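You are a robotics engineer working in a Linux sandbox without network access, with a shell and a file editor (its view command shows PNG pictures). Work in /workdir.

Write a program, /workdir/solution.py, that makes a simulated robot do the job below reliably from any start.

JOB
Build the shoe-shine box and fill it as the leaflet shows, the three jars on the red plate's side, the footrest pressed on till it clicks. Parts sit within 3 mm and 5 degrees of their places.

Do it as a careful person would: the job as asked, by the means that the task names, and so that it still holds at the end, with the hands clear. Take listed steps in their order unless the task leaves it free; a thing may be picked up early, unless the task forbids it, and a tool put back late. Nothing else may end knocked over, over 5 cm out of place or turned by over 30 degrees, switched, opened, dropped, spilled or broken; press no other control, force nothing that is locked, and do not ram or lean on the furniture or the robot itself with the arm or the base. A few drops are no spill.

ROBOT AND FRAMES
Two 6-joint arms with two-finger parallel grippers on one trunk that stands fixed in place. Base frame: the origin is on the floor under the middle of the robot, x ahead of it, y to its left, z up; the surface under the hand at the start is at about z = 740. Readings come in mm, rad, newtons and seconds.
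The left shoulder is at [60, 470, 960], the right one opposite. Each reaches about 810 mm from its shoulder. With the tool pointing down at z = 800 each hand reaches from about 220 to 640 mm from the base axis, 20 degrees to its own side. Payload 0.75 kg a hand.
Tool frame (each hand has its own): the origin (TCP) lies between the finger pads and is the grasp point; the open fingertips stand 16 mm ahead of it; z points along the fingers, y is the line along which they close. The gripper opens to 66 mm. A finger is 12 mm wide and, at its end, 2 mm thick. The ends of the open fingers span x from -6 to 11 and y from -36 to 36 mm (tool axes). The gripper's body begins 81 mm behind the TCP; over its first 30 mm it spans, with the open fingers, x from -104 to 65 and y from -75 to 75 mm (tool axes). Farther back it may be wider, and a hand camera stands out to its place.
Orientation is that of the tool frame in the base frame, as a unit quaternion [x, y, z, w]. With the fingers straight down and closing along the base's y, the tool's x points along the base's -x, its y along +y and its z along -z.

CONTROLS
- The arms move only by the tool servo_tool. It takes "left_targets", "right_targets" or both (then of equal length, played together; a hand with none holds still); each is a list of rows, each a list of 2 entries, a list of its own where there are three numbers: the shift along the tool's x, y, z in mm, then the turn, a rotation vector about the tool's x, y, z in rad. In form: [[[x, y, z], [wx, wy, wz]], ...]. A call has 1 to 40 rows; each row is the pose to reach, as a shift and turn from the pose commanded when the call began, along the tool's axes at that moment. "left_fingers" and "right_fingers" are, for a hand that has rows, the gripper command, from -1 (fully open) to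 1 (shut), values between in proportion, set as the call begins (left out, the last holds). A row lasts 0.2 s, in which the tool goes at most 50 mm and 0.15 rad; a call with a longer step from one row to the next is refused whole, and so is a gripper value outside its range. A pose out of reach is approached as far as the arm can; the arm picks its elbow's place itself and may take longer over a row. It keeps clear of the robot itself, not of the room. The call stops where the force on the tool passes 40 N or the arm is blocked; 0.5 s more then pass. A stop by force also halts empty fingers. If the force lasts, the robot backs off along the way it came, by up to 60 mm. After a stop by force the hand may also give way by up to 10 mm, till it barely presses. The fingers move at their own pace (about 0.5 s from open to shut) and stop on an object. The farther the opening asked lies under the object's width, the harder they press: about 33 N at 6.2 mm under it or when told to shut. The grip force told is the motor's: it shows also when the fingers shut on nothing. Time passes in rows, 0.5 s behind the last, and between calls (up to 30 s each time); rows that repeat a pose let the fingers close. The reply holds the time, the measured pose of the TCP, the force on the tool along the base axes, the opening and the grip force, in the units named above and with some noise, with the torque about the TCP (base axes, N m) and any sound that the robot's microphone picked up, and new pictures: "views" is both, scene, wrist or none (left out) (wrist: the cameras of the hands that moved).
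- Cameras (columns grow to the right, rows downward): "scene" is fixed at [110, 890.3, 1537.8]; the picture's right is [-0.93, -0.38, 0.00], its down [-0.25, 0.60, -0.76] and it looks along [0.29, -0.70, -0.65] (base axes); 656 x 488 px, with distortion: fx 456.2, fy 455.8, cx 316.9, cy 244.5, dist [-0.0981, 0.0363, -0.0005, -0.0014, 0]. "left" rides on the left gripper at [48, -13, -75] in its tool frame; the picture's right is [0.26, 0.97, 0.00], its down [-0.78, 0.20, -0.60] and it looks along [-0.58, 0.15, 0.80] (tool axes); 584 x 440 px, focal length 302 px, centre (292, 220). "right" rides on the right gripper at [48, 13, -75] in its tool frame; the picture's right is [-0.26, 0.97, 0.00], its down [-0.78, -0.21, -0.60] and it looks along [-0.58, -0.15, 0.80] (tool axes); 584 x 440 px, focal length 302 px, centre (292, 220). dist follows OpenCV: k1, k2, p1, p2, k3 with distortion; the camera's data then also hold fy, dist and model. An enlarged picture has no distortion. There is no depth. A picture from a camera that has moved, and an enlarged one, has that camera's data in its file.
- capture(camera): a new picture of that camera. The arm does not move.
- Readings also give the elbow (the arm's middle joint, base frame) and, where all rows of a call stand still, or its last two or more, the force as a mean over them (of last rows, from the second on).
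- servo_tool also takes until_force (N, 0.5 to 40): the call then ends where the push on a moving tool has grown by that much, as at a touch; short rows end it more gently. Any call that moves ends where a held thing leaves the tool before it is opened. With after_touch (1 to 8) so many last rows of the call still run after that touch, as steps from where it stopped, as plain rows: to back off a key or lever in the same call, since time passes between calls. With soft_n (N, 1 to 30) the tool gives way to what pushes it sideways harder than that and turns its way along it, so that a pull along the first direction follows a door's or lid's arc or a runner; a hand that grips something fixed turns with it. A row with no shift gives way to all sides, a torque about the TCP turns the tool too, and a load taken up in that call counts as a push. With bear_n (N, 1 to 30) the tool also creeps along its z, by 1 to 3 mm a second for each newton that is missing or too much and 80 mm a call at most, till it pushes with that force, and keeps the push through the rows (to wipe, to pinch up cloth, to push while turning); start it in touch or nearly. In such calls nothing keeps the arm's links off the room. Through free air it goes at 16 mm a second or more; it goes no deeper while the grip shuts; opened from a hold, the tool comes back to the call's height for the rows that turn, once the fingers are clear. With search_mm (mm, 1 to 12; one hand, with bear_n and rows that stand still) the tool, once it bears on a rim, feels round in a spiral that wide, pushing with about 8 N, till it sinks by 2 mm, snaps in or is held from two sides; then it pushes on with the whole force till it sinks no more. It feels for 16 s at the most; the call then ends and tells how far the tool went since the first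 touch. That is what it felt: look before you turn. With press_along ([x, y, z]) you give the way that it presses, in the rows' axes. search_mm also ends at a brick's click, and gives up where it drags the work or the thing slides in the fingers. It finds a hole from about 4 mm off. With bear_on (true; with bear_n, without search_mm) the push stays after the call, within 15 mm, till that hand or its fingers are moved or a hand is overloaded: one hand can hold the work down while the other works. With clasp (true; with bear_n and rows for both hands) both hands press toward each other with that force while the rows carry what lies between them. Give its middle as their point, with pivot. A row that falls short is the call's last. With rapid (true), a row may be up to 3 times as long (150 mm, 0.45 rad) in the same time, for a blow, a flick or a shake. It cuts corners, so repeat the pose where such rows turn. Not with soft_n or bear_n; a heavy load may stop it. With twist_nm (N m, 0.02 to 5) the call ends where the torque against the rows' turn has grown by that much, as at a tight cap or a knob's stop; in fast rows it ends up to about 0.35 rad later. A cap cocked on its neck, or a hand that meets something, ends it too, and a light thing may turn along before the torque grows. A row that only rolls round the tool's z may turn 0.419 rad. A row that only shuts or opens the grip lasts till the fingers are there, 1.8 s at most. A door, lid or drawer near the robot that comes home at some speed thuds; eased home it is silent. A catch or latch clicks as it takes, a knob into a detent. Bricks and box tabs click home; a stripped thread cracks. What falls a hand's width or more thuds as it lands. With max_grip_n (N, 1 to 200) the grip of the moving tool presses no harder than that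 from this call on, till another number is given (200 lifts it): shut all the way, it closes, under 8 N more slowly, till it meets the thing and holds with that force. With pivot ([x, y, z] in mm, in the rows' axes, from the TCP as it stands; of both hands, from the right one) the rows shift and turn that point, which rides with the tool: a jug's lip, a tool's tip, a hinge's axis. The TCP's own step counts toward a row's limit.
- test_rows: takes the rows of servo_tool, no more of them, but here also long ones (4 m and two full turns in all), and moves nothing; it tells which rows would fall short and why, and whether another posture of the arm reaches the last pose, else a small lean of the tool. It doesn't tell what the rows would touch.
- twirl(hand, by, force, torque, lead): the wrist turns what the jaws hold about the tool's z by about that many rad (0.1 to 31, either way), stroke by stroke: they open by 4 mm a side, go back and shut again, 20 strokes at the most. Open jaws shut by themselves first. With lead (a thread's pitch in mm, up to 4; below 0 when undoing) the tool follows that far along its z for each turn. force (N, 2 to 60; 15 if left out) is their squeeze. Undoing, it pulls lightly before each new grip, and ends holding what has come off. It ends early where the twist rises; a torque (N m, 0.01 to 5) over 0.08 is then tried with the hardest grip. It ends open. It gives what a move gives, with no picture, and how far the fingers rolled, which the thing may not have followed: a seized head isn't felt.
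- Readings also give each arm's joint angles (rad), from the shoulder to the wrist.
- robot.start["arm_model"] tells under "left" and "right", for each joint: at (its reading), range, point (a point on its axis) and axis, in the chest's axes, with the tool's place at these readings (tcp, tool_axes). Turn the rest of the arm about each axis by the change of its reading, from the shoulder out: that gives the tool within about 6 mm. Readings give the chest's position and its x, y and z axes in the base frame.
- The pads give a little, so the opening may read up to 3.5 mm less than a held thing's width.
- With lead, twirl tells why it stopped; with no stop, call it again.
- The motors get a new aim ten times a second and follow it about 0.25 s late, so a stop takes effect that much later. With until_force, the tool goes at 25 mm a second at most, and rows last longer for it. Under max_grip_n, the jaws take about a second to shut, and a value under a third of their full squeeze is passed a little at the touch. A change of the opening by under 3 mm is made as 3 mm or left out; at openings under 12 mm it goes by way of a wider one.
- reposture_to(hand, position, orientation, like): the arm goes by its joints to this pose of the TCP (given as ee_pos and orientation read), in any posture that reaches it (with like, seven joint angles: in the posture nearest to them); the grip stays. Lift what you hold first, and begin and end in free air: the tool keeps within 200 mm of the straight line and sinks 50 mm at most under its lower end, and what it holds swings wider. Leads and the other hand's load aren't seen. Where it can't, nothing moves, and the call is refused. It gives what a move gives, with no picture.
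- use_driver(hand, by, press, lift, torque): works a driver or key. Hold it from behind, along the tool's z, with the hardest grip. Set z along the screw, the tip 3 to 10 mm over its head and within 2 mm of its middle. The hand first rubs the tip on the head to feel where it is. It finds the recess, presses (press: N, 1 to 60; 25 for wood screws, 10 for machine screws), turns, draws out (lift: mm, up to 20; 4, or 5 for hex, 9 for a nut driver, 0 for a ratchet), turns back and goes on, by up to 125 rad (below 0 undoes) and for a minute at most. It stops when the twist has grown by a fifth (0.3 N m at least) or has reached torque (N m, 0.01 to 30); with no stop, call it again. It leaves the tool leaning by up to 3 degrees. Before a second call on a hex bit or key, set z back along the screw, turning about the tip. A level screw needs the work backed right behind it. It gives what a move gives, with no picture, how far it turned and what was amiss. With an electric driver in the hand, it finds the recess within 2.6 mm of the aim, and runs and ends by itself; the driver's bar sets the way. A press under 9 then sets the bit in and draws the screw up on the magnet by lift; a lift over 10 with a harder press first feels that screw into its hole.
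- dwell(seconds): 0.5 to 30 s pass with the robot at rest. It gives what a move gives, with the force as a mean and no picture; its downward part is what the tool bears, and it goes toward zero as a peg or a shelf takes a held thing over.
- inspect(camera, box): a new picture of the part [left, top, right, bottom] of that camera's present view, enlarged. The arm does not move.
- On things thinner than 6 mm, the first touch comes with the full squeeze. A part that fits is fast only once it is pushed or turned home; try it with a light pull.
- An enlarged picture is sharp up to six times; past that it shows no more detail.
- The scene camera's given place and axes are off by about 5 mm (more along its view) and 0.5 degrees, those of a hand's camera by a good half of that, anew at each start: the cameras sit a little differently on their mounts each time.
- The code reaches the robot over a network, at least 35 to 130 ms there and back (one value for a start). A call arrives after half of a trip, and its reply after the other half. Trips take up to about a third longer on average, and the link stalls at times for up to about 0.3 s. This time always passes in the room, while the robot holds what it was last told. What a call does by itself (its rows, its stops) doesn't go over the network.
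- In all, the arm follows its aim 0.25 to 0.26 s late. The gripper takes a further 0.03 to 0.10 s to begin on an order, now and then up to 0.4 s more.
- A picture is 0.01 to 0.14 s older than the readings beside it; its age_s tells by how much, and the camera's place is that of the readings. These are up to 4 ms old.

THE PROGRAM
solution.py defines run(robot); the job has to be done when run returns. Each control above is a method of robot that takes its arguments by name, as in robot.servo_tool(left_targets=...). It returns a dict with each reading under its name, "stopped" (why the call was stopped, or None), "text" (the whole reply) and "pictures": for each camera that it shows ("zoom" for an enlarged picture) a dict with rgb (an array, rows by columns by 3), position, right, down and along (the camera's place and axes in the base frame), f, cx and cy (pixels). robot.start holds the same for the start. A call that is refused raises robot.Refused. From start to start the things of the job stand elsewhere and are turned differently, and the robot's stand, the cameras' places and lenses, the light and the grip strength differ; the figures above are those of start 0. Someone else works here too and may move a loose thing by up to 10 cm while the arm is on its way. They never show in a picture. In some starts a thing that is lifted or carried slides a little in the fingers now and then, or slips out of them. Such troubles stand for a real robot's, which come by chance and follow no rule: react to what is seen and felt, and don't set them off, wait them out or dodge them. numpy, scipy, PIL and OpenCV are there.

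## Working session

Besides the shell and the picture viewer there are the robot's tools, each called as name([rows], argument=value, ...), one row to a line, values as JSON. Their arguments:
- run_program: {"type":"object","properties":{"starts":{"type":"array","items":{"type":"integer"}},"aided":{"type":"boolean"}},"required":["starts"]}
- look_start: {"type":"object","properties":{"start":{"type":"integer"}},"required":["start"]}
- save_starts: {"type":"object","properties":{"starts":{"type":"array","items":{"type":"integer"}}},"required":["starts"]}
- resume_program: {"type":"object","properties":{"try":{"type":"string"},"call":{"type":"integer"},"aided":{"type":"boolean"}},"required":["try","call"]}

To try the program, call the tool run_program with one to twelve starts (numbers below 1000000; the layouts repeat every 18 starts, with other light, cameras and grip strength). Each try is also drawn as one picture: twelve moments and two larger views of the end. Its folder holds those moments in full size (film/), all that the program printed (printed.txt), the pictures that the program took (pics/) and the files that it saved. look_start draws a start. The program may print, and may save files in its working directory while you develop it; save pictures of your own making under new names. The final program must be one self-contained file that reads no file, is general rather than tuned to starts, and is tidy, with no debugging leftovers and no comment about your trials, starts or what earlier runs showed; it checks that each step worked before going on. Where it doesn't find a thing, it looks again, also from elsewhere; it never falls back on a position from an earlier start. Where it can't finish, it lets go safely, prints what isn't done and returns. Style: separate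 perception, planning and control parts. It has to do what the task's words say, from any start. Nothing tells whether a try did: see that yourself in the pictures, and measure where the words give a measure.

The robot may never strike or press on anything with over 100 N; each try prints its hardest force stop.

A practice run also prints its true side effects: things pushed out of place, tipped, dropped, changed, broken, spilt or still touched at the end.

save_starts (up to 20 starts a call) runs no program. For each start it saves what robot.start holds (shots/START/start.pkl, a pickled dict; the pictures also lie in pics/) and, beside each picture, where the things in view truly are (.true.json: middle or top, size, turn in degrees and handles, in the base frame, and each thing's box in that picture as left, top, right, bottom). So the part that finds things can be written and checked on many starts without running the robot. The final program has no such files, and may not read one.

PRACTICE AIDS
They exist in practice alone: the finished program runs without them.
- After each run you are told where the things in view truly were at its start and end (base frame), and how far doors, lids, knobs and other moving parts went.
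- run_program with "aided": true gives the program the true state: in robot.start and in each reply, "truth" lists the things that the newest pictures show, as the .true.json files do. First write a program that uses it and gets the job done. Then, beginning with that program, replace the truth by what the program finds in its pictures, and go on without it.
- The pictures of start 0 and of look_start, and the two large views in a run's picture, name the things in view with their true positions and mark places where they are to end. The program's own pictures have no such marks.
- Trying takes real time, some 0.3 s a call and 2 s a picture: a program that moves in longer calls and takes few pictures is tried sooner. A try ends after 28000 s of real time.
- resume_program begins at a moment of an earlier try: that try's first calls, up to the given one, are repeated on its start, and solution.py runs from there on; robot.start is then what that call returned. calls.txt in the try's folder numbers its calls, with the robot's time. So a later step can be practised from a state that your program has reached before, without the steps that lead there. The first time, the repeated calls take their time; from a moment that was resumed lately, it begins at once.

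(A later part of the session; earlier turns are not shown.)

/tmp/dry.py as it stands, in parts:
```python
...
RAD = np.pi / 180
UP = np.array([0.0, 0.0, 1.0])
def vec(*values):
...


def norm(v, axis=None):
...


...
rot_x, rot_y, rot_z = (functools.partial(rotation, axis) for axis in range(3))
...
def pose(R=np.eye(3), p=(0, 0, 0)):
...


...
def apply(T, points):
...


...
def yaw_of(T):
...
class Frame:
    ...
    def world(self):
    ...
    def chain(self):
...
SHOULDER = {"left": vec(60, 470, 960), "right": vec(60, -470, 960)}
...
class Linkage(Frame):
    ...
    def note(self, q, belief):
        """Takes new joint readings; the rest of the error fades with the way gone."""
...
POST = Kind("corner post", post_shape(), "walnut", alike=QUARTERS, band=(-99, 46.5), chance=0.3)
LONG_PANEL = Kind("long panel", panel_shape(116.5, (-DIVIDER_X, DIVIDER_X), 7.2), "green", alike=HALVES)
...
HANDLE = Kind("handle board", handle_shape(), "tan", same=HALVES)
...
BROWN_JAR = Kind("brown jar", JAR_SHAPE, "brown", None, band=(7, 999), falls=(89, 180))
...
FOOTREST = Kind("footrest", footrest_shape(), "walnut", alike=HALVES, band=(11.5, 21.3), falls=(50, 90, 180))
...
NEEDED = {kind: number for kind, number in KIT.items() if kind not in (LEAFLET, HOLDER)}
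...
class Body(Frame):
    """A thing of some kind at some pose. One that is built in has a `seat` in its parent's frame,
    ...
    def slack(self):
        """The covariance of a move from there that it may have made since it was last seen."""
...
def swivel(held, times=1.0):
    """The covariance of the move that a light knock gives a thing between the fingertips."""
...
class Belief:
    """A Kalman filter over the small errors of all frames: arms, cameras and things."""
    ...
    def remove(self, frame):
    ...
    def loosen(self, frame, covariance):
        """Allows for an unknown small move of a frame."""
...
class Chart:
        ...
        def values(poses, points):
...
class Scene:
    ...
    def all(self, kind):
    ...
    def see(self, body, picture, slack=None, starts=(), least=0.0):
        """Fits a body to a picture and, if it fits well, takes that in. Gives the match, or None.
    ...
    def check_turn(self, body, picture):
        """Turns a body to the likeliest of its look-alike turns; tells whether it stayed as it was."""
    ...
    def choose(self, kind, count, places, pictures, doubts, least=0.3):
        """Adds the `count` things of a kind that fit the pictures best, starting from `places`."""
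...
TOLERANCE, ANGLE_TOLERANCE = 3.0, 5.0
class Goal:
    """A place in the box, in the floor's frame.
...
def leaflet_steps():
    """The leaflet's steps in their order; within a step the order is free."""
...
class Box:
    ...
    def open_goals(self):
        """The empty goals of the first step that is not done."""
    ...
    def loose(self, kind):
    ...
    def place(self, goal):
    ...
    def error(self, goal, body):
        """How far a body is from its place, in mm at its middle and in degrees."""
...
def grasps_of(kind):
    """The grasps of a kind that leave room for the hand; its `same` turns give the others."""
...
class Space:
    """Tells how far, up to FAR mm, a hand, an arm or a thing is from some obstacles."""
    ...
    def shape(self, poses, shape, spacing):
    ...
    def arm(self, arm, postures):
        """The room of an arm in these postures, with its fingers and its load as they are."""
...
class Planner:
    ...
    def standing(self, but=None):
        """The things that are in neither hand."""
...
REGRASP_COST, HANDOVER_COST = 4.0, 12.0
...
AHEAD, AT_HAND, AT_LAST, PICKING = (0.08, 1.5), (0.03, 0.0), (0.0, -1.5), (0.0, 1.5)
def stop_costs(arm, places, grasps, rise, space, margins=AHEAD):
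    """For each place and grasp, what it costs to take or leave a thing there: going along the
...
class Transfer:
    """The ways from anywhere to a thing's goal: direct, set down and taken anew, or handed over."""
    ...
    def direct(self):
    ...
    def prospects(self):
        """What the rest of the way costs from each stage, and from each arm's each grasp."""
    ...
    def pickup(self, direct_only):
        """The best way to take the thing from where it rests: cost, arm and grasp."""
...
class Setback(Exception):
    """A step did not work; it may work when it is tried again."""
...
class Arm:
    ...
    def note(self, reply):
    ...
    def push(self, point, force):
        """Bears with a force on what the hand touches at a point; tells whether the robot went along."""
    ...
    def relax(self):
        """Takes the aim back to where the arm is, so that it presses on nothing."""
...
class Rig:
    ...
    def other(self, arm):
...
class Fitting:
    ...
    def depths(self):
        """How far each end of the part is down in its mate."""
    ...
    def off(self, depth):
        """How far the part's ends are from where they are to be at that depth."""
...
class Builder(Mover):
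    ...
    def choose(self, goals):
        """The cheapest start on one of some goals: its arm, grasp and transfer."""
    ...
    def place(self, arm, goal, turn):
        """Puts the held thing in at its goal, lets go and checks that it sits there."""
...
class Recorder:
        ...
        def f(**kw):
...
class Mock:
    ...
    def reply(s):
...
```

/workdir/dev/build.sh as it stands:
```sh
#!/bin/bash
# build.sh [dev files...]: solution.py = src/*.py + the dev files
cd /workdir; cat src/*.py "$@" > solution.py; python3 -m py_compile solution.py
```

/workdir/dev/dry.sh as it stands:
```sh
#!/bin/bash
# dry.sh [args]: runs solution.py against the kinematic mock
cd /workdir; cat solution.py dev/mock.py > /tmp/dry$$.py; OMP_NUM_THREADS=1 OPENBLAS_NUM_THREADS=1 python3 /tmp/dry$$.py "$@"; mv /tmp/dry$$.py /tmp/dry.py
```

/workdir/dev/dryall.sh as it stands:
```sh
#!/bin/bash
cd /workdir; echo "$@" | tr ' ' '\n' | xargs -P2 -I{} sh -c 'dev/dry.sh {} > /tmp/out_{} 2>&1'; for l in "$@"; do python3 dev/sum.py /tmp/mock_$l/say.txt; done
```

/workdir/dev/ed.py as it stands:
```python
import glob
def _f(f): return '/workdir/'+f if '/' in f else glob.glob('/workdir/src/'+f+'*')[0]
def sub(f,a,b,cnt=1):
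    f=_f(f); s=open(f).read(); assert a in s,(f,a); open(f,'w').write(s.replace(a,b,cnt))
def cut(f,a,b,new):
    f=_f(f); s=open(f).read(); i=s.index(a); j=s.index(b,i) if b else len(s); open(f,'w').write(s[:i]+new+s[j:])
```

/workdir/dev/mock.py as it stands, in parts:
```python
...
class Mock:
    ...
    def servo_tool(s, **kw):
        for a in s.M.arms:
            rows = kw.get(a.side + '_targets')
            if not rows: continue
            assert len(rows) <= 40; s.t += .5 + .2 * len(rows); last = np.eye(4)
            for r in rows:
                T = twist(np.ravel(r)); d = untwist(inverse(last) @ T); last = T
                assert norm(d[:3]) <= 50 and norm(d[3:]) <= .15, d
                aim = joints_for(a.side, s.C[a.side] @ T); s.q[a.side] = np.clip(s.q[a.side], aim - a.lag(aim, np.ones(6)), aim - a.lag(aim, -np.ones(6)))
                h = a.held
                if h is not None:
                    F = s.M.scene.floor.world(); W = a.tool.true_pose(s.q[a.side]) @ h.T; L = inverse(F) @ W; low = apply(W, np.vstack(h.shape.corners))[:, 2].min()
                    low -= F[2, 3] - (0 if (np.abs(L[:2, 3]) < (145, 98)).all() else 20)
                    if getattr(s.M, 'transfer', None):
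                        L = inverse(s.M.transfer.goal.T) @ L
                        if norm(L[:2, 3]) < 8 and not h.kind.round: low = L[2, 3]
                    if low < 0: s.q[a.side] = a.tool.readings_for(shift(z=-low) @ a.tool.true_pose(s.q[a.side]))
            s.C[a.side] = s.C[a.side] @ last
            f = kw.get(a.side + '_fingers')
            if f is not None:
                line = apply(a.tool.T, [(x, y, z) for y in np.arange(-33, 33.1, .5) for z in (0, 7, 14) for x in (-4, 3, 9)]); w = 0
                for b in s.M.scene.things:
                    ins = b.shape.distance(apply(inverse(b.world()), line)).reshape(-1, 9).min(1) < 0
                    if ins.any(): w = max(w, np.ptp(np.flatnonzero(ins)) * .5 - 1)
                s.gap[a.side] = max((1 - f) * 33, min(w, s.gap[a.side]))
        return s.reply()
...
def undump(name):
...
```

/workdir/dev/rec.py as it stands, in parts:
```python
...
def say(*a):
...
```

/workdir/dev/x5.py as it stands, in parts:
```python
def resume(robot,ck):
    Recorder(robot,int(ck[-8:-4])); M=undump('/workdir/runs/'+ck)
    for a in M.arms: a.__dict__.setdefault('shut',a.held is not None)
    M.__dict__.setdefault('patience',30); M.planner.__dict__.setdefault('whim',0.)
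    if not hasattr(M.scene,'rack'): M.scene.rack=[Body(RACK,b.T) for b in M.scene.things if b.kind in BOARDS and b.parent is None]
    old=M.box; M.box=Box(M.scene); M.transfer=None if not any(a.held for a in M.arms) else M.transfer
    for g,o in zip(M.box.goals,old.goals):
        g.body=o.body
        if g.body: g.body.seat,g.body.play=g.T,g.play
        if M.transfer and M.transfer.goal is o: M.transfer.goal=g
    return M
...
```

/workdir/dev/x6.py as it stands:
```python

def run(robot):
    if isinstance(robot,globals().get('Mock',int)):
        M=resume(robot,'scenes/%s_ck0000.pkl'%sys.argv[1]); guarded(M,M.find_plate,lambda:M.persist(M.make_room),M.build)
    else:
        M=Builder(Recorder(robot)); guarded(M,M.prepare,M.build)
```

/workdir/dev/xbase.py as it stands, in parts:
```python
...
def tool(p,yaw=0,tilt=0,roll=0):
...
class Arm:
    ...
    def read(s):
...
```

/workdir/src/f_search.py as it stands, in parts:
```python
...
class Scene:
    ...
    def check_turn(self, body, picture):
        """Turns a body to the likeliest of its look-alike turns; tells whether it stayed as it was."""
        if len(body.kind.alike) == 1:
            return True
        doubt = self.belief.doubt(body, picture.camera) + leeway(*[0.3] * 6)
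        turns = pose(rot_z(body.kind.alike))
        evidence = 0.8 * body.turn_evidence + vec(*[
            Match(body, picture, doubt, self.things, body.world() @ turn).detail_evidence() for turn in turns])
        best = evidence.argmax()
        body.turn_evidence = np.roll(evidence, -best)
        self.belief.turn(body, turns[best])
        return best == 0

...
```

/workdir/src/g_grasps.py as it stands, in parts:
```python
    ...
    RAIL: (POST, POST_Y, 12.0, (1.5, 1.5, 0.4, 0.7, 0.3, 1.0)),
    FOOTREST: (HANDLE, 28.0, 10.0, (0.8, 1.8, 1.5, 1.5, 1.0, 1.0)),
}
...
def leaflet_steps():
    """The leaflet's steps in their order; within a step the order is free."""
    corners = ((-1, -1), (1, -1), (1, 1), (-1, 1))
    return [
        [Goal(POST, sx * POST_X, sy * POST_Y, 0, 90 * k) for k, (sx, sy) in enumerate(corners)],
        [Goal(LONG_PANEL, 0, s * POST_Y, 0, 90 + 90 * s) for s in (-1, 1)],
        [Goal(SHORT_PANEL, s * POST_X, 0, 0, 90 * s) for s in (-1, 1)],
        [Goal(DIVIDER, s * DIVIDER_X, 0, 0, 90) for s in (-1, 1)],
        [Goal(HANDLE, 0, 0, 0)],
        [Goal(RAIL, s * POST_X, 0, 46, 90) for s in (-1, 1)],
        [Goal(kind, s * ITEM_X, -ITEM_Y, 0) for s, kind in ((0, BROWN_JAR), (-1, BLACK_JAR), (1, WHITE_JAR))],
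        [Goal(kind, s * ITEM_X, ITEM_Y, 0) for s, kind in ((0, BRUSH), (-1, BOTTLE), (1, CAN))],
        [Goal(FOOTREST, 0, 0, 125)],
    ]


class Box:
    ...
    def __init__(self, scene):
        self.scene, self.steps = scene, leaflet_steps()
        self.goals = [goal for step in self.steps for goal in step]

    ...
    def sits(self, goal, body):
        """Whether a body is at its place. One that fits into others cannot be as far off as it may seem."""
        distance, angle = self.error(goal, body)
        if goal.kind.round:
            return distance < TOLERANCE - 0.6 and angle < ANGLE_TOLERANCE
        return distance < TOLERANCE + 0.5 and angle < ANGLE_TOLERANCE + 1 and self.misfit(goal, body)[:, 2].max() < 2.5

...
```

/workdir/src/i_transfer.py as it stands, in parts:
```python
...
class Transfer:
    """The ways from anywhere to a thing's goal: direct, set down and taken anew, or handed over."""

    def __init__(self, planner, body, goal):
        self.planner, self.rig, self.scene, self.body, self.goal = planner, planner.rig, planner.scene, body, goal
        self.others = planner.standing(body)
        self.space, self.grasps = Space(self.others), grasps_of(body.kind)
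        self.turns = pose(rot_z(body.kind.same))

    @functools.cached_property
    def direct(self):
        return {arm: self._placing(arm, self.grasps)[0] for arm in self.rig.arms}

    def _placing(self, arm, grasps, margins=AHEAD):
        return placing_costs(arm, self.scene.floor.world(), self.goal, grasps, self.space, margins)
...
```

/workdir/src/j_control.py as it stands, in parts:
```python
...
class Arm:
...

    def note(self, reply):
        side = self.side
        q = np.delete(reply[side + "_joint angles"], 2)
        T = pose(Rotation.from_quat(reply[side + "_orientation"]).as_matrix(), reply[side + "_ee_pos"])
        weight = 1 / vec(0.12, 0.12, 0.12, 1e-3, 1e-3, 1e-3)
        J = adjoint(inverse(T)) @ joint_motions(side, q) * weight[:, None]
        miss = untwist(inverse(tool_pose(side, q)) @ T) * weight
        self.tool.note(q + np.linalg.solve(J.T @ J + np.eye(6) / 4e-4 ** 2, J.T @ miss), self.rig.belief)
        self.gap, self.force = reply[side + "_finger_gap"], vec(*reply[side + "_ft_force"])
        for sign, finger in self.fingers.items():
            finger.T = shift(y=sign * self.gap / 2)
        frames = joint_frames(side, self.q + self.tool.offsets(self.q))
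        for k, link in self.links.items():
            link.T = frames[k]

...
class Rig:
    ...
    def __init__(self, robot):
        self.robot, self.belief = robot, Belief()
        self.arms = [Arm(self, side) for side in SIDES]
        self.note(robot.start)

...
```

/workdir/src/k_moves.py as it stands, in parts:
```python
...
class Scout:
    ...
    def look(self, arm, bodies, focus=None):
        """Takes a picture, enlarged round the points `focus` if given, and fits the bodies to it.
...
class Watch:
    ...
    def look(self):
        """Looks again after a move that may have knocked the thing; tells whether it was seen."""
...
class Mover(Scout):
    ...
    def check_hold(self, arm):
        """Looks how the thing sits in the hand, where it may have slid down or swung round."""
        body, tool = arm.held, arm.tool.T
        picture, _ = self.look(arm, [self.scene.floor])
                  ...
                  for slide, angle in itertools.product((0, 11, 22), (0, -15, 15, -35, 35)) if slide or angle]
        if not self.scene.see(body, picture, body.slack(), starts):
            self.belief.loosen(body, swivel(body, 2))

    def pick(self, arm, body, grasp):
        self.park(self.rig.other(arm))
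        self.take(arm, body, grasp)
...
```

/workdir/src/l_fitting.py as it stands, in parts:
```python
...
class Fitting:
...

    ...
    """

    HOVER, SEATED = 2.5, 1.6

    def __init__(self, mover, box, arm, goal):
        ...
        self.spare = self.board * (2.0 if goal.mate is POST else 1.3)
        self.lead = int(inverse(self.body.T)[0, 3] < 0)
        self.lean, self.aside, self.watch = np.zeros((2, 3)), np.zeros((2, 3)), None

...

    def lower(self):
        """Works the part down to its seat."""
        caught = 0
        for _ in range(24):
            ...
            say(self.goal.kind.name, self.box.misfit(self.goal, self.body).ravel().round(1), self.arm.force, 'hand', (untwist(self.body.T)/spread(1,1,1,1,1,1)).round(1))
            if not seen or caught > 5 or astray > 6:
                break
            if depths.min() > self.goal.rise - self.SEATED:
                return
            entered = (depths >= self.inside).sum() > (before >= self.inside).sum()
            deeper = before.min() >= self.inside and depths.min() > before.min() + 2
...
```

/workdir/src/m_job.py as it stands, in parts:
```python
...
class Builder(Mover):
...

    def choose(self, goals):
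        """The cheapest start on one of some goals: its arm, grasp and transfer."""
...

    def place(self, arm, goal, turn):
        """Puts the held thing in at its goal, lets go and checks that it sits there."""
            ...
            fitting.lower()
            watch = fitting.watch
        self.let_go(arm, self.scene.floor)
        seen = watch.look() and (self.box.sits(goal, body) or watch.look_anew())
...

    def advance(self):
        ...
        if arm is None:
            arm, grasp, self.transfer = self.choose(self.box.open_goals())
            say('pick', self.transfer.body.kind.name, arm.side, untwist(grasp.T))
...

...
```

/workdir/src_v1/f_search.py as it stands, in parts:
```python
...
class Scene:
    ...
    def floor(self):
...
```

View /workdir/dev/v/a.png

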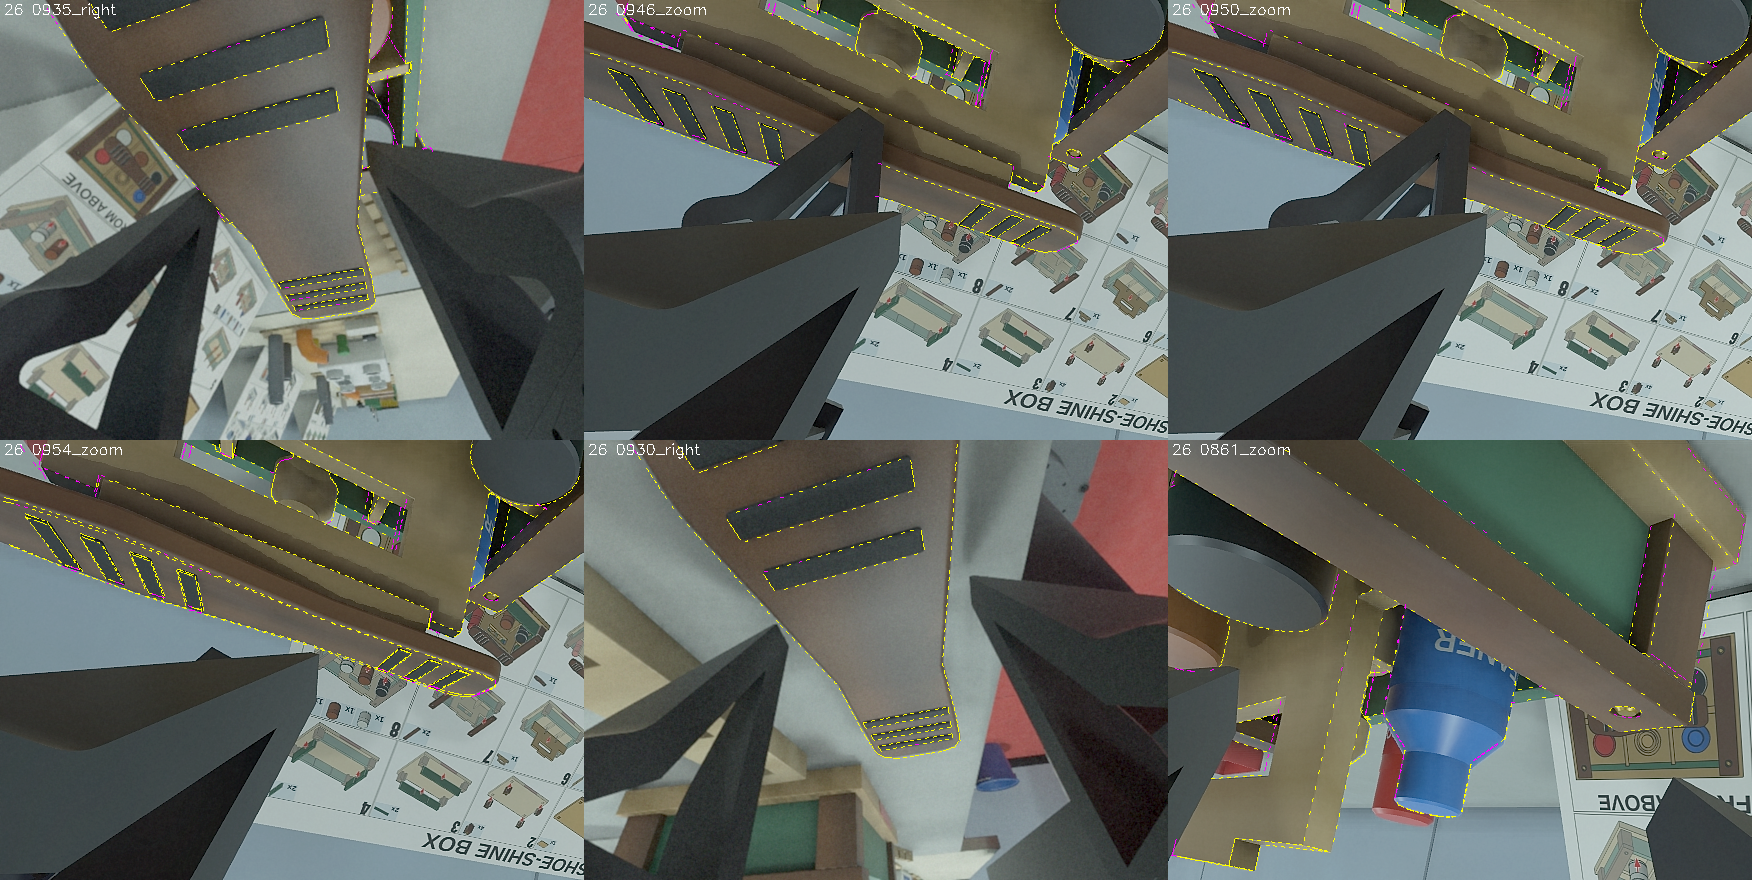

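```bash
cd /workdir; python3 - <<'E'
exec(open('/workdir/dev/ed.py').read())
sub('g_','Goal(FOOTREST, 0, 0, 125)','Goal(FOOTREST, 0, 0, 126)')
sub('g_','FOOTREST: (HANDLE, 28.0, 10.0,','FOOTREST: (HANDLE, 28.0, 9.0,')
sub('g_','''        self.scene, self.steps = scene, leaflet_steps()
''','''        self.scene, self.steps, self.clicked = scene, leaflet_steps(), False
''')
sub('g_','''        distance, angle = self.error(goal, body)
        if goal.kind.round:''','''        distance, angle = self.error(goal, body)
        if goal.kind is FOOTREST:
            return self.clicked and distance < 3 * TOLERANCE
        if goal.kind.round:''')
sub('j_','''        self.robot, self.belief = robot, Belief()
''','''        self.robot, self.belief, self.clicks = robot, Belief(), 0
''')
sub('j_','''    def note(self, reply):
        if "left_ee_pos" in reply:''','''    def note(self, reply):
        self.clicks += any(word in str(reply.get("heard")) for word in ("snap", "click"))
        if "left_ee_pos" in reply:''')
sub('f_','evidence = 0.8 * body.turn_evidence + vec(','evidence = body.turn_evidence + vec(')
sub('l_','''    HOVER, SEATED = 2.5, 1.6
''','''    HOVER = 2.5
''')
sub('l_','''        self.lead = int(inverse''','''        self.seated, self.clicks = goal.rise - (2.8 if goal.kind is FOOTREST else 1.6), arm.rig.clicks
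        self.lead = int(inverse''')
sub('l_','''            if not seen or caught > 5 or astray > 6:
                break
            if depths.min() > self.goal.rise - self.SEATED:
                return
''','''            if self.clicked() or (seen and astray < 6 and depths.min() > self.seated):
                return
            if not seen or caught > 5 or astray > 6:
                break
''')
sub('l_','''    def lower(self):''','''    def clicked(self):
        return self.goal.kind is FOOTREST and self.arm.rig.clicks > self.clicks

    def press_home(self):
        """Bears on the part ever harder, until it clicks or is seen to be right down after the hardest push."""
        for force in (10, 14, 18, 23, 28, 33):
            if self.clicked() or not self.arm.push(self.box.place(self.goal)[:3, 3], -force * UP):
                break
            say('push', force, self.arm.force, self.depths())
        self.arm.relax()
        if not (self.clicked() or (self.watch.look() and self.depths().mean() > self.goal.rise - 0.6)):
            raise Setback(f"the {self.body.kind.name} does not click")

    def lower(self):''')
sub('m_','''            watch = fitting.watch
''','''            if goal.kind is FOOTREST:
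                fitting.press_home()
                self.box.clicked = True
            watch = fitting.watch
''')
sub('k_','''        if not self.scene.see(body, picture, body.slack(), starts):
            self.belief.loosen(body, swivel(body, 2))
''','''        if not self.scene.see(body, picture, body.slack(), starts):
            self.belief.loosen(body, swivel(body, 2))
        elif not self.scene.check_turn(body, picture):
            raise Setback(f"the {body.kind.name} is turned otherwise")
''')
sub('dev/x5.py',"M.__dict__.setdefault('patience',30);","M.__dict__.setdefault('patience',30); M.rig.__dict__.setdefault('clicks',0);")
E
dev/build.sh dev/rec.py dev/x5.py dev/x6.py; time dev/dryall.sh 0 1 2 3 4 5 6 7 2>&1 | cut -c1-420
```

```text
Still running in the background as job /tmp/bash_jobs.1000/73e190fb3411 (pid 8964).
```

```bash
cat /tmp/bash_jobs.1000/73e190fb3411/std*; cd /workdir; (dev/dryall.sh 8 9 10 11 12 13 14 15 16 17 > /tmp/dry_b.txt 2>&1 &) 
```

```text
real	9m54.508s
user	17m36.235s
sys	0m3.605s
mock_0  cp:R. cp:R. cp:L. cp:R+S cp:L. lp:L. lp:L+S lp:L. sp:L. sp:L+S sp:R. d:L. d:L. hb:L. r:L. <526 there is no way to take rail> 72s [526]
mock_1  cp:R. cp:R+S cp:L. cp:R+S cp:L. cp:R+S cp:R. lp:L. lp:L+S lp:L+S lp:L. sp:L. sp:L+S sp:R. d:L. d:L. hb:L. r:L. r:R. bj:R. bj:R+S bj:L. wj:R. b:R+S b:L. b:L. c:R. f:R <932 footrest does not sit right> 144s [872]
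mock_2  cp:R. cp:R. cp:R+S cp:L. cp:R+S cp:L. lp:L. lp:L+S lp:L. sp:L. sp:L. d:L. d:L. hb:L. r:L. r:L. bj:R. bj:R+S bj:L. wj:R. b:R+S b:L. b:R+S b:L. c:R. f:R <857 footrest does not sit right> 157s [813]
mock_3  cp:R. cp:R. cp:R+S cp:L. cp:R+S cp:L. lp:L. lp:L+S lp:L. sp:L. sp:L. d:L. d:L. hb:L. r:L. r:L. bj:R. bj:R+S bj:L. wj:R. b:R+S b:L. b:R+S b:L. c:R. f:R <835 footrest does not sit right> 162s [795]
mock_4  move [-21.65 12.5 ] 1 cp:R. cp:R. cp:R. cp:R+S cp:L. lp:L. <255 there is no way to take long panel> 81s [255]
mock_5  cp:R. cp:L. cp:R. cp:R+S cp:L. lp:L. lp:L+S lp:L. sp:L. sp:L. d:L. d:L. hb:L. r:L. r:L. bj:R. bj:R+S bj:L. wj:R. b:R+S b:L. b:L. c:R. f:L <795 footrest does not sit right> 138s [755]
mock_6  cp:R. cp:R. cp:R+S cp:L. cp:R+S cp:L. lp:L. lp:L+S lp:L. sp:L. sp:L. d:L. d:L. hb:L. r:L. r:R. bj:R. bj:R. wj:R. b:R+S b:L. b:R+S b:L. c:L. f:R <814 footrest does not sit right> 160s [768]
mock_7  cp:R. cp:R. cp:R+S cp:L. cp:R+S cp:L. lp:L. lp:L+S lp:R. sp:L. sp:L+S sp:R. d:L. d:L. hb:L. r:R. r:L. bj:R. bj:R. wj:R. b:R. b:R. c:R. f:R <794 footrest does not sit right> 128s [756]
```

```bash
cd /workdir; cat dev/why.py; tail -4 /tmp/mock_4/say.txt | cut -c1-200; grep -A12 "pick footrest" /tmp/mock_7/say.txt | cut -c1-150
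```

```text
exec(open('/workdir/dev/off.py').read())
M=undump(sorted(glob.glob(sys.argv[1]+'/ck*'))[-1]); goals=[g for g in M.box.goals if g.body is None]; kind=goals[0].kind
print('floor',M.scene.floor.world()[:3,3],yaw_of(M.scene.floor.world())/RAD)
for b in M.box.loose(kind):
  for g in [g for g in goals if g.kind is kind]:
    t0=time.time(); t=Transfer(M.planner,b,g); st={a:stop_costs(a,b.world()@t.turns,t.grasps,30,t.space).min(0) for a in M.arms}
    print(kind.name,b.world()[:3,3].round(1),'tilt %.0f yaw %.0f'%(tilt_of(b.world())/RAD,yaw_of(b.world())/RAD),'goal',(M.scene.floor.world()@g.T)[:2,3].round(),'direct',np.array([v.min() for v in t.direct.values()]),'pick',np.array([v.min() for v in st.values()]),'stages',len(t.stages),'onward',np.array([v.min() for v in t.prospects[1].values()]),'both',np.array([(st[a]+t.prospects[1][a]).min() for a in st]),'%.1fs'%(time.time()-t0))
[255] left True 0.1 mm 0.0 deg
[255] CHECKPOINT long panel[ 0. -0.  0.  0. -0. -0.] cpu 81 t=347
[255] SETBACK there is no way to take the long panel
[255] CHECKPOINT CRASH RuntimeError('there is no way to take the long panel') t=347
[756] pick footrest right [ 3.66  0.   23.3  -0.   -2.88 -0.  ]
[768] place
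[778]    hover 0 [-0.  0.  0. -0.  0.  0.] aside [0. 0. 0. 0.] lean [0. 0. 0. 0.]
[779]    at [-0.  -0.1  2.6 -0.  -0.   2.6]
[780] footrest [-0.  -0.1  2.6 -0.  -0.   2.6] [0. 0. 0.] hand [ -2.5   0.1  23.4   0.  165.   -0. ]
[781] push 10 [0. 0. 0.] [28.32 24.67]
[782] push 14 [0. 0. 0.] [56.97 48.69]
[783] push 18 [0. 0. 0.] [91.25 77.23]
[784] push 23 [0. 0. 0.] [117.2   95.97]
[785] push 28 [0. 0. 0.] [105.76  76.5 ]
[786] push 33 [0. 0. 0.] [113.38  75.79]
[794] left True 173.4 mm 43.2 deg
[794] SETBACK the footrest does not sit right
```

```bash
cd /workdir; python3 - <<'E'
exec(open('/workdir/dev/ed.py').read())
sub('l_','''        for force in (10, 14, 18, 23, 28, 33):
            if self.clicked() or not self.arm.push(self.box.place(self.goal)[:3, 3], -force * UP):
                break
''','''        point, start = self.box.place(self.goal)[:3, 3], self.arm.tool.T[:3, 3]
        for force in (10, 14, 18, 23, 28, 33):
            if self.clicked() or norm(self.arm.tool.T[:3, 3] - start) > 6 or not self.arm.push(point, -force * UP):
                break
''')
sub('dev/mock.py',"                    if low < 0:","                    if low < 2 and h.kind is FOOTREST and norm(L[:2, 3]) < 8: s.M.rig.clicks += 1\n                    if low < 0:")
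E
OMP_NUM_THREADS=1 python3 dev/why.py /tmp/mock_4; grep "pick\|stage\|place" /tmp/mock_4/say.txt | tail -4;  cat > /tmp/q.py <<'E'
exec(open('/workdir/dev/off.py').read())
M=undump(sorted(glob.glob('/tmp/mock_4/ck*'))[-1])
for b in M.scene.things: print(b.kind.name,b.world()[:3,3].round(),round(yaw_of(b.world())/RAD))
E
python3 /tmp/q.py
```

```text
floor [467.08   0.01 759.96] -79.78715403636689
long panel [527.8 397.3 745.6] tilt 0 yaw -10 goal [544.  14.] direct [1.75  inf] pick [0.3 inf] stages 4 onward [1.75 6.91] both [inf inf] 4.6s
[182] pick corner post left [ 0.    0.   24.   -0.   -2.88 -0.  ]
[193] place
[214] pick long panel left [-92.     0.    33.     0.     3.01   0.  ]
[226] place
box floor [467.   0. 760.] -80
long panel [390. -14. 760.] -80
long panel [528. 397. 746.] -10
short panel [513. 318. 746.] -10
short panel [506. 279. 746.] -10
handle board [535. 437. 746.] -10
divider [491. 200. 746.] -10
divider [499. 240. 746.] -10
leaflet [678. 118. 739.] 0
post holder [ 390. -338.  742.] 90
footrest [ 286. -354.  743.] -92
rail [ 318. -126.  740.] 96
rail [289. 112. 740.] 106
bottle [ 739. -422.  739.] 0
can [ 767. -222.  739.] 0
brush [ 604. -228.  740.] 0
black jar [ 507. -396.  741.] 0
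corner post [ 566. -109.  760.] 100
corner post [522. 137. 760.] -170
corner post [ 412. -137.  760.] 10
corner post [368. 109. 760.] -80
white jar [ 578. -376.  740.] 0
brown jar [ 512. -257.  739.] 0
```

```bash
cd /workdir; cat > /tmp/q.py <<'E'
exec(open('/workdir/dev/off.py').read())
M=undump(sorted(glob.glob('/tmp/mock_4/ck*'))[-1]); g=M.box.open_goals()[0]; b=M.box.loose(g.kind)[0]; t=Transfer(M.planner,b,g); a=M.arms[0]
st=stop_costs(a,b.world()@t.turns,t.grasps,30,t.space,PICKING).min(0); ok=np.flatnonzero(st<np.inf)
for k in ok: G=t.grasps[k]; W=b.world()@G.T; print(k,G.T[:3,3].round(),'z',W[:3,2].round(2),'x',W[:3,0].round(2),'%.1f'%st[k],'direct',t.direct[a][k])
for s in t.stages: print(s[:3,3].round(),round(yaw_of(s)/RAD))
print(t.prospects[0])
print('direct ok',[(tuple(t.grasps[k].T[:3,3].round()),t.grasps[k].T[:3,2].round(1)) for k in np.flatnonzero(t.direct[a]<np.inf)])
E
OMP_NUM_THREADS=1 python3 /tmp/q.py | sed 's/np.float64//g' | cut -c1-1500
```

```text
693 [-106.    0.   33.] z [ 0.25 -0.05 -0.97] x [-0.95  0.17 -0.26] 1.2 direct inf
695 [-106.    0.   33.] z [ 0.13 -0.02 -0.99] x [-0.98  0.18 -0.13] 0.1 direct inf
[458.   0. 760.] 90
[470.   0. 760.] 120
[458.   0. 760.] -90
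[470.   0. 760.] -60
[6.24 6.44  inf  inf]
direct ok [(((22.0), (0.0), (33.0)), array([-0.5,  0. , -0.9])), (((22.0), (0.0), (33.0)), array([-0.5,  0. , -0.9])), (((58.0), (0.0), (33.0)), array([-0.3,  0. , -1. ])), (((58.0), (0.0), (33.0)), array([-0.3,  0. , -1. ])), (((58.0), (0.0), (33.0)), array([-0.5,  0. , -0.9])), (((58.0), (0.0), (33.0)), array([-0.5,  0. , -0.9])), (((58.0), (0.0), (33.0)), array([-0.7,  0. , -0.7])), (((58.0), (0.0), (33.0)), array([-0.7,  0. , -0.7])), (((75.0), (0.0), (33.0)), array([-0.3,  0. , -1. ])), (((75.0), (0.0), (33.0)), array([-0.3,  0. , -1. ])), (((75.0), (0.0), (33.0)), array([-0.5,  0. , -0.9])), (((75.0), (0.0), (33.0)), array([-0.5,  0. , -0.9])), (((75.0), (0.0), (33.0)), array([-0.7,  0. , -0.7])), (((92.0), (0.0), (33.0)), array([-0.1,  0. , -1. ])), (((92.0), (0.0), (33.0)), array([-0.1,  0. , -1. ])), (((92.0), (0.0), (33.0)), array([-0.3,  0. , -1. ]))]
```

```bash
sleep 420; cat /tmp/dry_b.txt | cut -c1-420; ls /tmp/out_* -la --time-style=full-iso | tail -0; pgrep -fa dry | head
```

```text
9060 /bin/bash dev/dryall.sh 8 9 10 11 12 13 14 15 16 17
9066 xargs -P2 -I{} sh -c dev/dry.sh {} > /tmp/out_{} 2>&1
9179 sh -c dev/dry.sh 14 > /tmp/out_14 2>&1
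9180 /bin/bash dev/dry.sh 14
9186 sh -c dev/dry.sh 15 > /tmp/out_15 2>&1
9187 /bin/bash dev/dry.sh 15
```

```bash
cd /workdir; python3 - <<'E'
exec(open('/workdir/dev/ed.py').read())
cut('m_','    def choose(self, goals):','    def place(self','')
sub('m_','arm, grasp, self.transfer = self.choose(self.box.open_goals())','arm, grasp, self.transfer = self.choose()')
sub('m_','    def place(self','''    def choose(self):
        """The arm, grasp and transfer with which to go on: the best that leaves a way for the step's rest."""
        goals, first = self.box.open_goals(), None
        for start in starts(self.planner, self.box, goals):
            first = first or start
            if leaves_a_way(self.planner, self.box, goals, start[2]):
                return start
        if first is None:
            raise Setback(f"there is no way to take the {goals[0].kind.name}")
        return first

    def place(self''')
sub('i_','''    """The ways from anywhere to a thing's goal: direct, set down and taken anew, or handed over."""

    def __init__(self, planner, body, goal):''','''    """The ways from anywhere to a thing's goal: direct, set down and taken anew, or handed over.

    They are worked out for the scene as it is, or as it will be `after` another transfer.
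    """

    def __init__(self, planner, body, goal, after=None):''')
sub('i_','''        self.others = planner.standing(body)
''','''        self.others = planner.standing(body)
        if after is not None:
            self.others.remove(after.body)
            self.others.append(Body(after.goal.kind, self.scene.floor.world() @ after.goal.T))
''')
open(_f('i_'),'a').write('''

def starts(planner, box, goals):
    """The ways to begin on one of some goals, the best first; each is an arm, a grasp and a transfer."""
    def ranked(transfers, direct_only, limit):
        options = [(*transfer.pickup(direct_only), transfer) for transfer in transfers]
        return [option[1:] for option in sorted(options, key=lambda option: option[0]) if option[0] < limit]

    for kind in dict.fromkeys(goal.kind for goal in goals):
        transfers = {goal: [Transfer(planner, body, goal) for body in box.loose(kind)]
                     for goal in goals if goal.kind is kind}
        yield from ranked(itertools.chain(*transfers.values()), True, REGRASP_COST)
        for some in transfers.values():
            yield from ranked(some, False, np.inf)


def leaves_a_way(planner, box, goals, transfer):
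    """Whether the second long panel, which the handle board hems in, can still be placed after a transfer."""
    rest = [Transfer(planner, body, goal, transfer) for goal in goals for body in box.loose(LONG_PANEL)
            if goal.kind is LONG_PANEL and goal is not transfer.goal and body is not transfer.body]
    return all(other.pickup(False)[0] < np.inf for other in rest)
''')
E
sleep 200; cat /tmp/dry_b.txt | cut -c1-420
```

```text
(no output)
```

```bash
while pgrep -f dryall >/dev/null; do sleep 5; done; cat /tmp/dry_b.txt | cut -c1-420
```

```text
mock_8  cp:R. cp:R. cp:R. cp:R+S cp:L. lp:L. lp:L+S lp:R. sp:L. sp:L+S sp:R. d:L. d:L+S d:R. hb:L. r:L. r:R. bj:R. bj:R. wj:R. b:R. b:R. c:R. f:R <796 footrest does not sit right> 124s [752]
mock_9  cp:R. cp:R. cp:R+S cp:L. cp:R+S cp:L. lp:L. lp:L+S lp:L. sp:L. sp:L. d:L. d:L. hb:L. r:L. r:L. bj:R. bj:R+S bj:L. wj:R. b:R+S b:L. b:R+S b:L. c:R. f:R <846 footrest does not sit right> 172s [804]
mock_10  cp:R. cp:L. cp:R. cp:R+S cp:L. lp:L. lp:L+S lp:R+S lp:L. sp:L. sp:L+S sp:R. d:L. d:L+S d:R. hb:L. r:L. <574 there is no way to take rail> 85s [574]
mock_11  cp:R. cp:R+S cp:L. cp:R. <123 there is no way to take corner post> 42s [123]
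mock_12  move [-34.64 20. ] 0 cp:R. cp:L. cp:R+S cp:L. cp:R+S cp:L. lp:L. lp:L+S lp:L. sp:L. sp:L. d:L. d:L. hb:L. r:L. <561 there is no way to take rail> 126s [561]
mock_13  cp:R. cp:R. cp:R+S cp:L. cp:R+S cp:L. lp:L. lp:L+S lp:L+S lp:L. sp:L. sp:L+S sp:R. d:L. d:L. hb:L. r:L. r:L+S r:R. bj:R. bj:R. wj:R. b:R+S b:L. b:R+S b:L. c:R. f:R <876 footrest does not sit right> 179s [844]
mock_14  move [-12.5 21.65] 0 cp:R. cp:R. cp:R+S cp:L. cp:R+S cp:L. lp:L. lp:L+S lp:L+S lp:L. sp:L. sp:L+S sp:R. d:L. d:L. hb:L. r:R. r:L. bj:R. wj:R. <705 there is no way to take brown jar> 151s [705]
mock_15  cp:R. cp:R. cp:L. cp:R+S cp:L. lp:L. lp:L+S lp:R. sp:L. sp:L+S sp:R. d:L. d:L. hb:L. r:R. r:L. bj:R. bj:R. wj:R. b:R. b:R. c:R. f:R <756 footrest does not sit right> 123s [724]
mock_16  move [-21.65 12.5 ] 0 cp:L. cp:R. cp:R. cp:R+S cp:L. lp:L. lp:L+S lp:L. sp:L. sp:L. d:L. d:L. hb:L. r:L. r:L. bj:R. bj:R+S bj:L. wj:R. b:R+S b:L. c:R. b:R+S b:L. f:R <833 footrest does not sit right> 220s [801]
mock_17  cp:R. cp:R. cp:R+S cp:L. cp:R+S cp:L. lp:L. lp:L+S lp:L. sp:L. sp:L. d:L. d:L. hb:L. r:L. r:R. bj:R. bj:R. wj:R. b:R+S b:L. b:R+S b:L. c:R. f:R <803 footrest does not sit right> 160s [771]
```

```bash
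cd /workdir; export OMP_NUM_THREADS=1; sed -i 's/t.grasps,30,t.space)/t.grasps,30,t.space,PICKING)/' dev/why.py; python3 dev/why.py /tmp/mock_11 & python3 dev/why.py /tmp/mock_14; wait; cat > /tmp/q.py <<'E'
exec(open('/workdir/dev/off.py').read())
for L in range(18):
    M=undump('/workdir/runs/scenes/%d_ck0000.pkl'%L)
    far=[(b.kind.name,b.world()[:3,3].round().tolist(),round(min(norm((b.world()[:3,3]-s)[:2]) for s in SHOULDER.values()))) for b in M.scene.things if b.kind in NEEDED]
    print(L,[f for f in far if f[2]>715])
E
python3 /tmp/q.py
```

```text
floor [498.32 130.69 759.92] -90.29782749752994
corner post [ 760.7 -196.7  750.9] tilt 0 yaw -99 goal [577. 255.] direct [0.12  inf] pick [inf inf] stages 24 onward [0.12 5.35] both [inf inf] 3.2s
floor [490.91  38.92 759.91] -83.44754445978519
brown jar [ 710.3 -162.5  739.1] tilt 0 yaw 0 goal [452.  34.] direct [1.21 1.53] pick [inf inf] stages 1 onward [1.21 1.53] both [inf inf] 6.2s
0 [('can', [639.0, -20.0, 738.0], 734), ('brush', [735.0, -136.0, 739.0], 753)]
1 [('bottle', [657.0, 63.0, 739.0], 722)]
2 [('bottle', [723.0, -176.0, 739.0], 725)]
3 [('bottle', [749.0, -208.0, 738.0], 737)]
4 [('can', [767.0, -222.0, 739.0], 749)]
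5 [('can', [639.0, -15.0, 737.0], 737), ('black jar', [772.0, -302.0, 739.0], 731)]
6 []
7 [('can', [735.0, -141.0, 737.0], 751)]
8 []
9 [('can', [695.0, -139.0, 736.0], 716)]
10 []
11 [('corner post', [761.0, -197.0, 751.0], 752)]
12 [('bottle', [779.0, -190.0, 739.0], 772), ('corner post', [692.0, -103.0, 750.0], 731)]
13 []
14 [('brush', [800.0, -416.0, 740.0], 742), ('brown jar', [710.0, -163.0, 739.0], 719)]
15 []
16 [('brush', [797.0, -255.0, 740.0], 768), ('black jar', [702.0, -129.0, 739.0], 727)]
17 [('brush', [726.0, -185.0, 739.0], 724), ('brown jar', [662.0, -67.0, 739.0], 724)]
```

```bash
cd /workdir; export OMP_NUM_THREADS=1; cat > /tmp/q.py <<'E'
exec(open('/workdir/dev/off.py').read())
for L,kind in ((11,POST),(14,BROWN_JAR)):
    M=undump(sorted(glob.glob('/tmp/mock_%d/ck*'%L))[-1]); b=M.box.loose(kind)[0]; G=grasps_of(kind); turns=pose(rot_z(kind.same))
    for a in M.arms:
        st=stop_costs(a,b.world()@turns,G,30,Space([]),PICKING); print(L,a.side,'free',np.isfinite(st).sum(),st.min())
        if st.min()==np.inf: continue
        for o in M.scene.things:
            if o is not b:
                s=stop_costs(a,b.world()@turns,G,30,Space([o]),PICKING)
                if np.isfinite(s).sum()<np.isfinite(st).sum(): print('   ',o.kind.name,o.world()[:3,3].round(),np.isfinite(s).sum(),s.min())
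# top view of all layouts
im=np.full((3*330,6*330,3),255,np.uint8)
for L in range(18):
    M=undump('/workdir/runs/scenes/%d_ck0000.pkl'%L); ox,oy=L%6*330,L//6*330
    px=lambda p:np.c_[ox+165-(p[:,1]+0)*.27,oy+320-(p[:,0]-200)*.42*.27/.42*1.0*1].astype(np.int32)
    for b in M.scene.things:
        col={'tan':(120,170,200),'walnut':(40,60,110),'green':(60,130,40),'black':(0,0,0),'brown':(20,60,160),'white':(190,190,190),'blue':(220,80,20),'red':(20,20,230)}[b.kind.colour]
        cv2.fillConvexPoly(im,cv2.convexHull(px(apply(b.world(),np.vstack(b.shape.corners)))),col)
    cv2.putText(im,str(L),(ox+5,oy+140),0,.6,(0,0,0))
im=np.vstack([im[k*330+120:k*330+330] for k in range(3)]); cv2.imwrite('/workdir/dev/v/a.png',im)
E
python3 /tmp/q.py
```

```text
11 left free 0 inf
11 right free 1 2.8317450351146283
    brown jar [ 568. -304.  739.] 0 inf
14 left free 0 inf
14 right free 116 1.4065190334824673
    short panel [505. -85. 760.] 114 1.4065190334824673
    rail [505. -85. 806.] 110 1.4065190334824673
    bottle [ 543. -242.  739.] 74 1.4065190334824673
    can [ 627. -184.  738.] 4 1.8540681227592832
    corner post [583. -76. 760.] 114 1.4065190334824673
```

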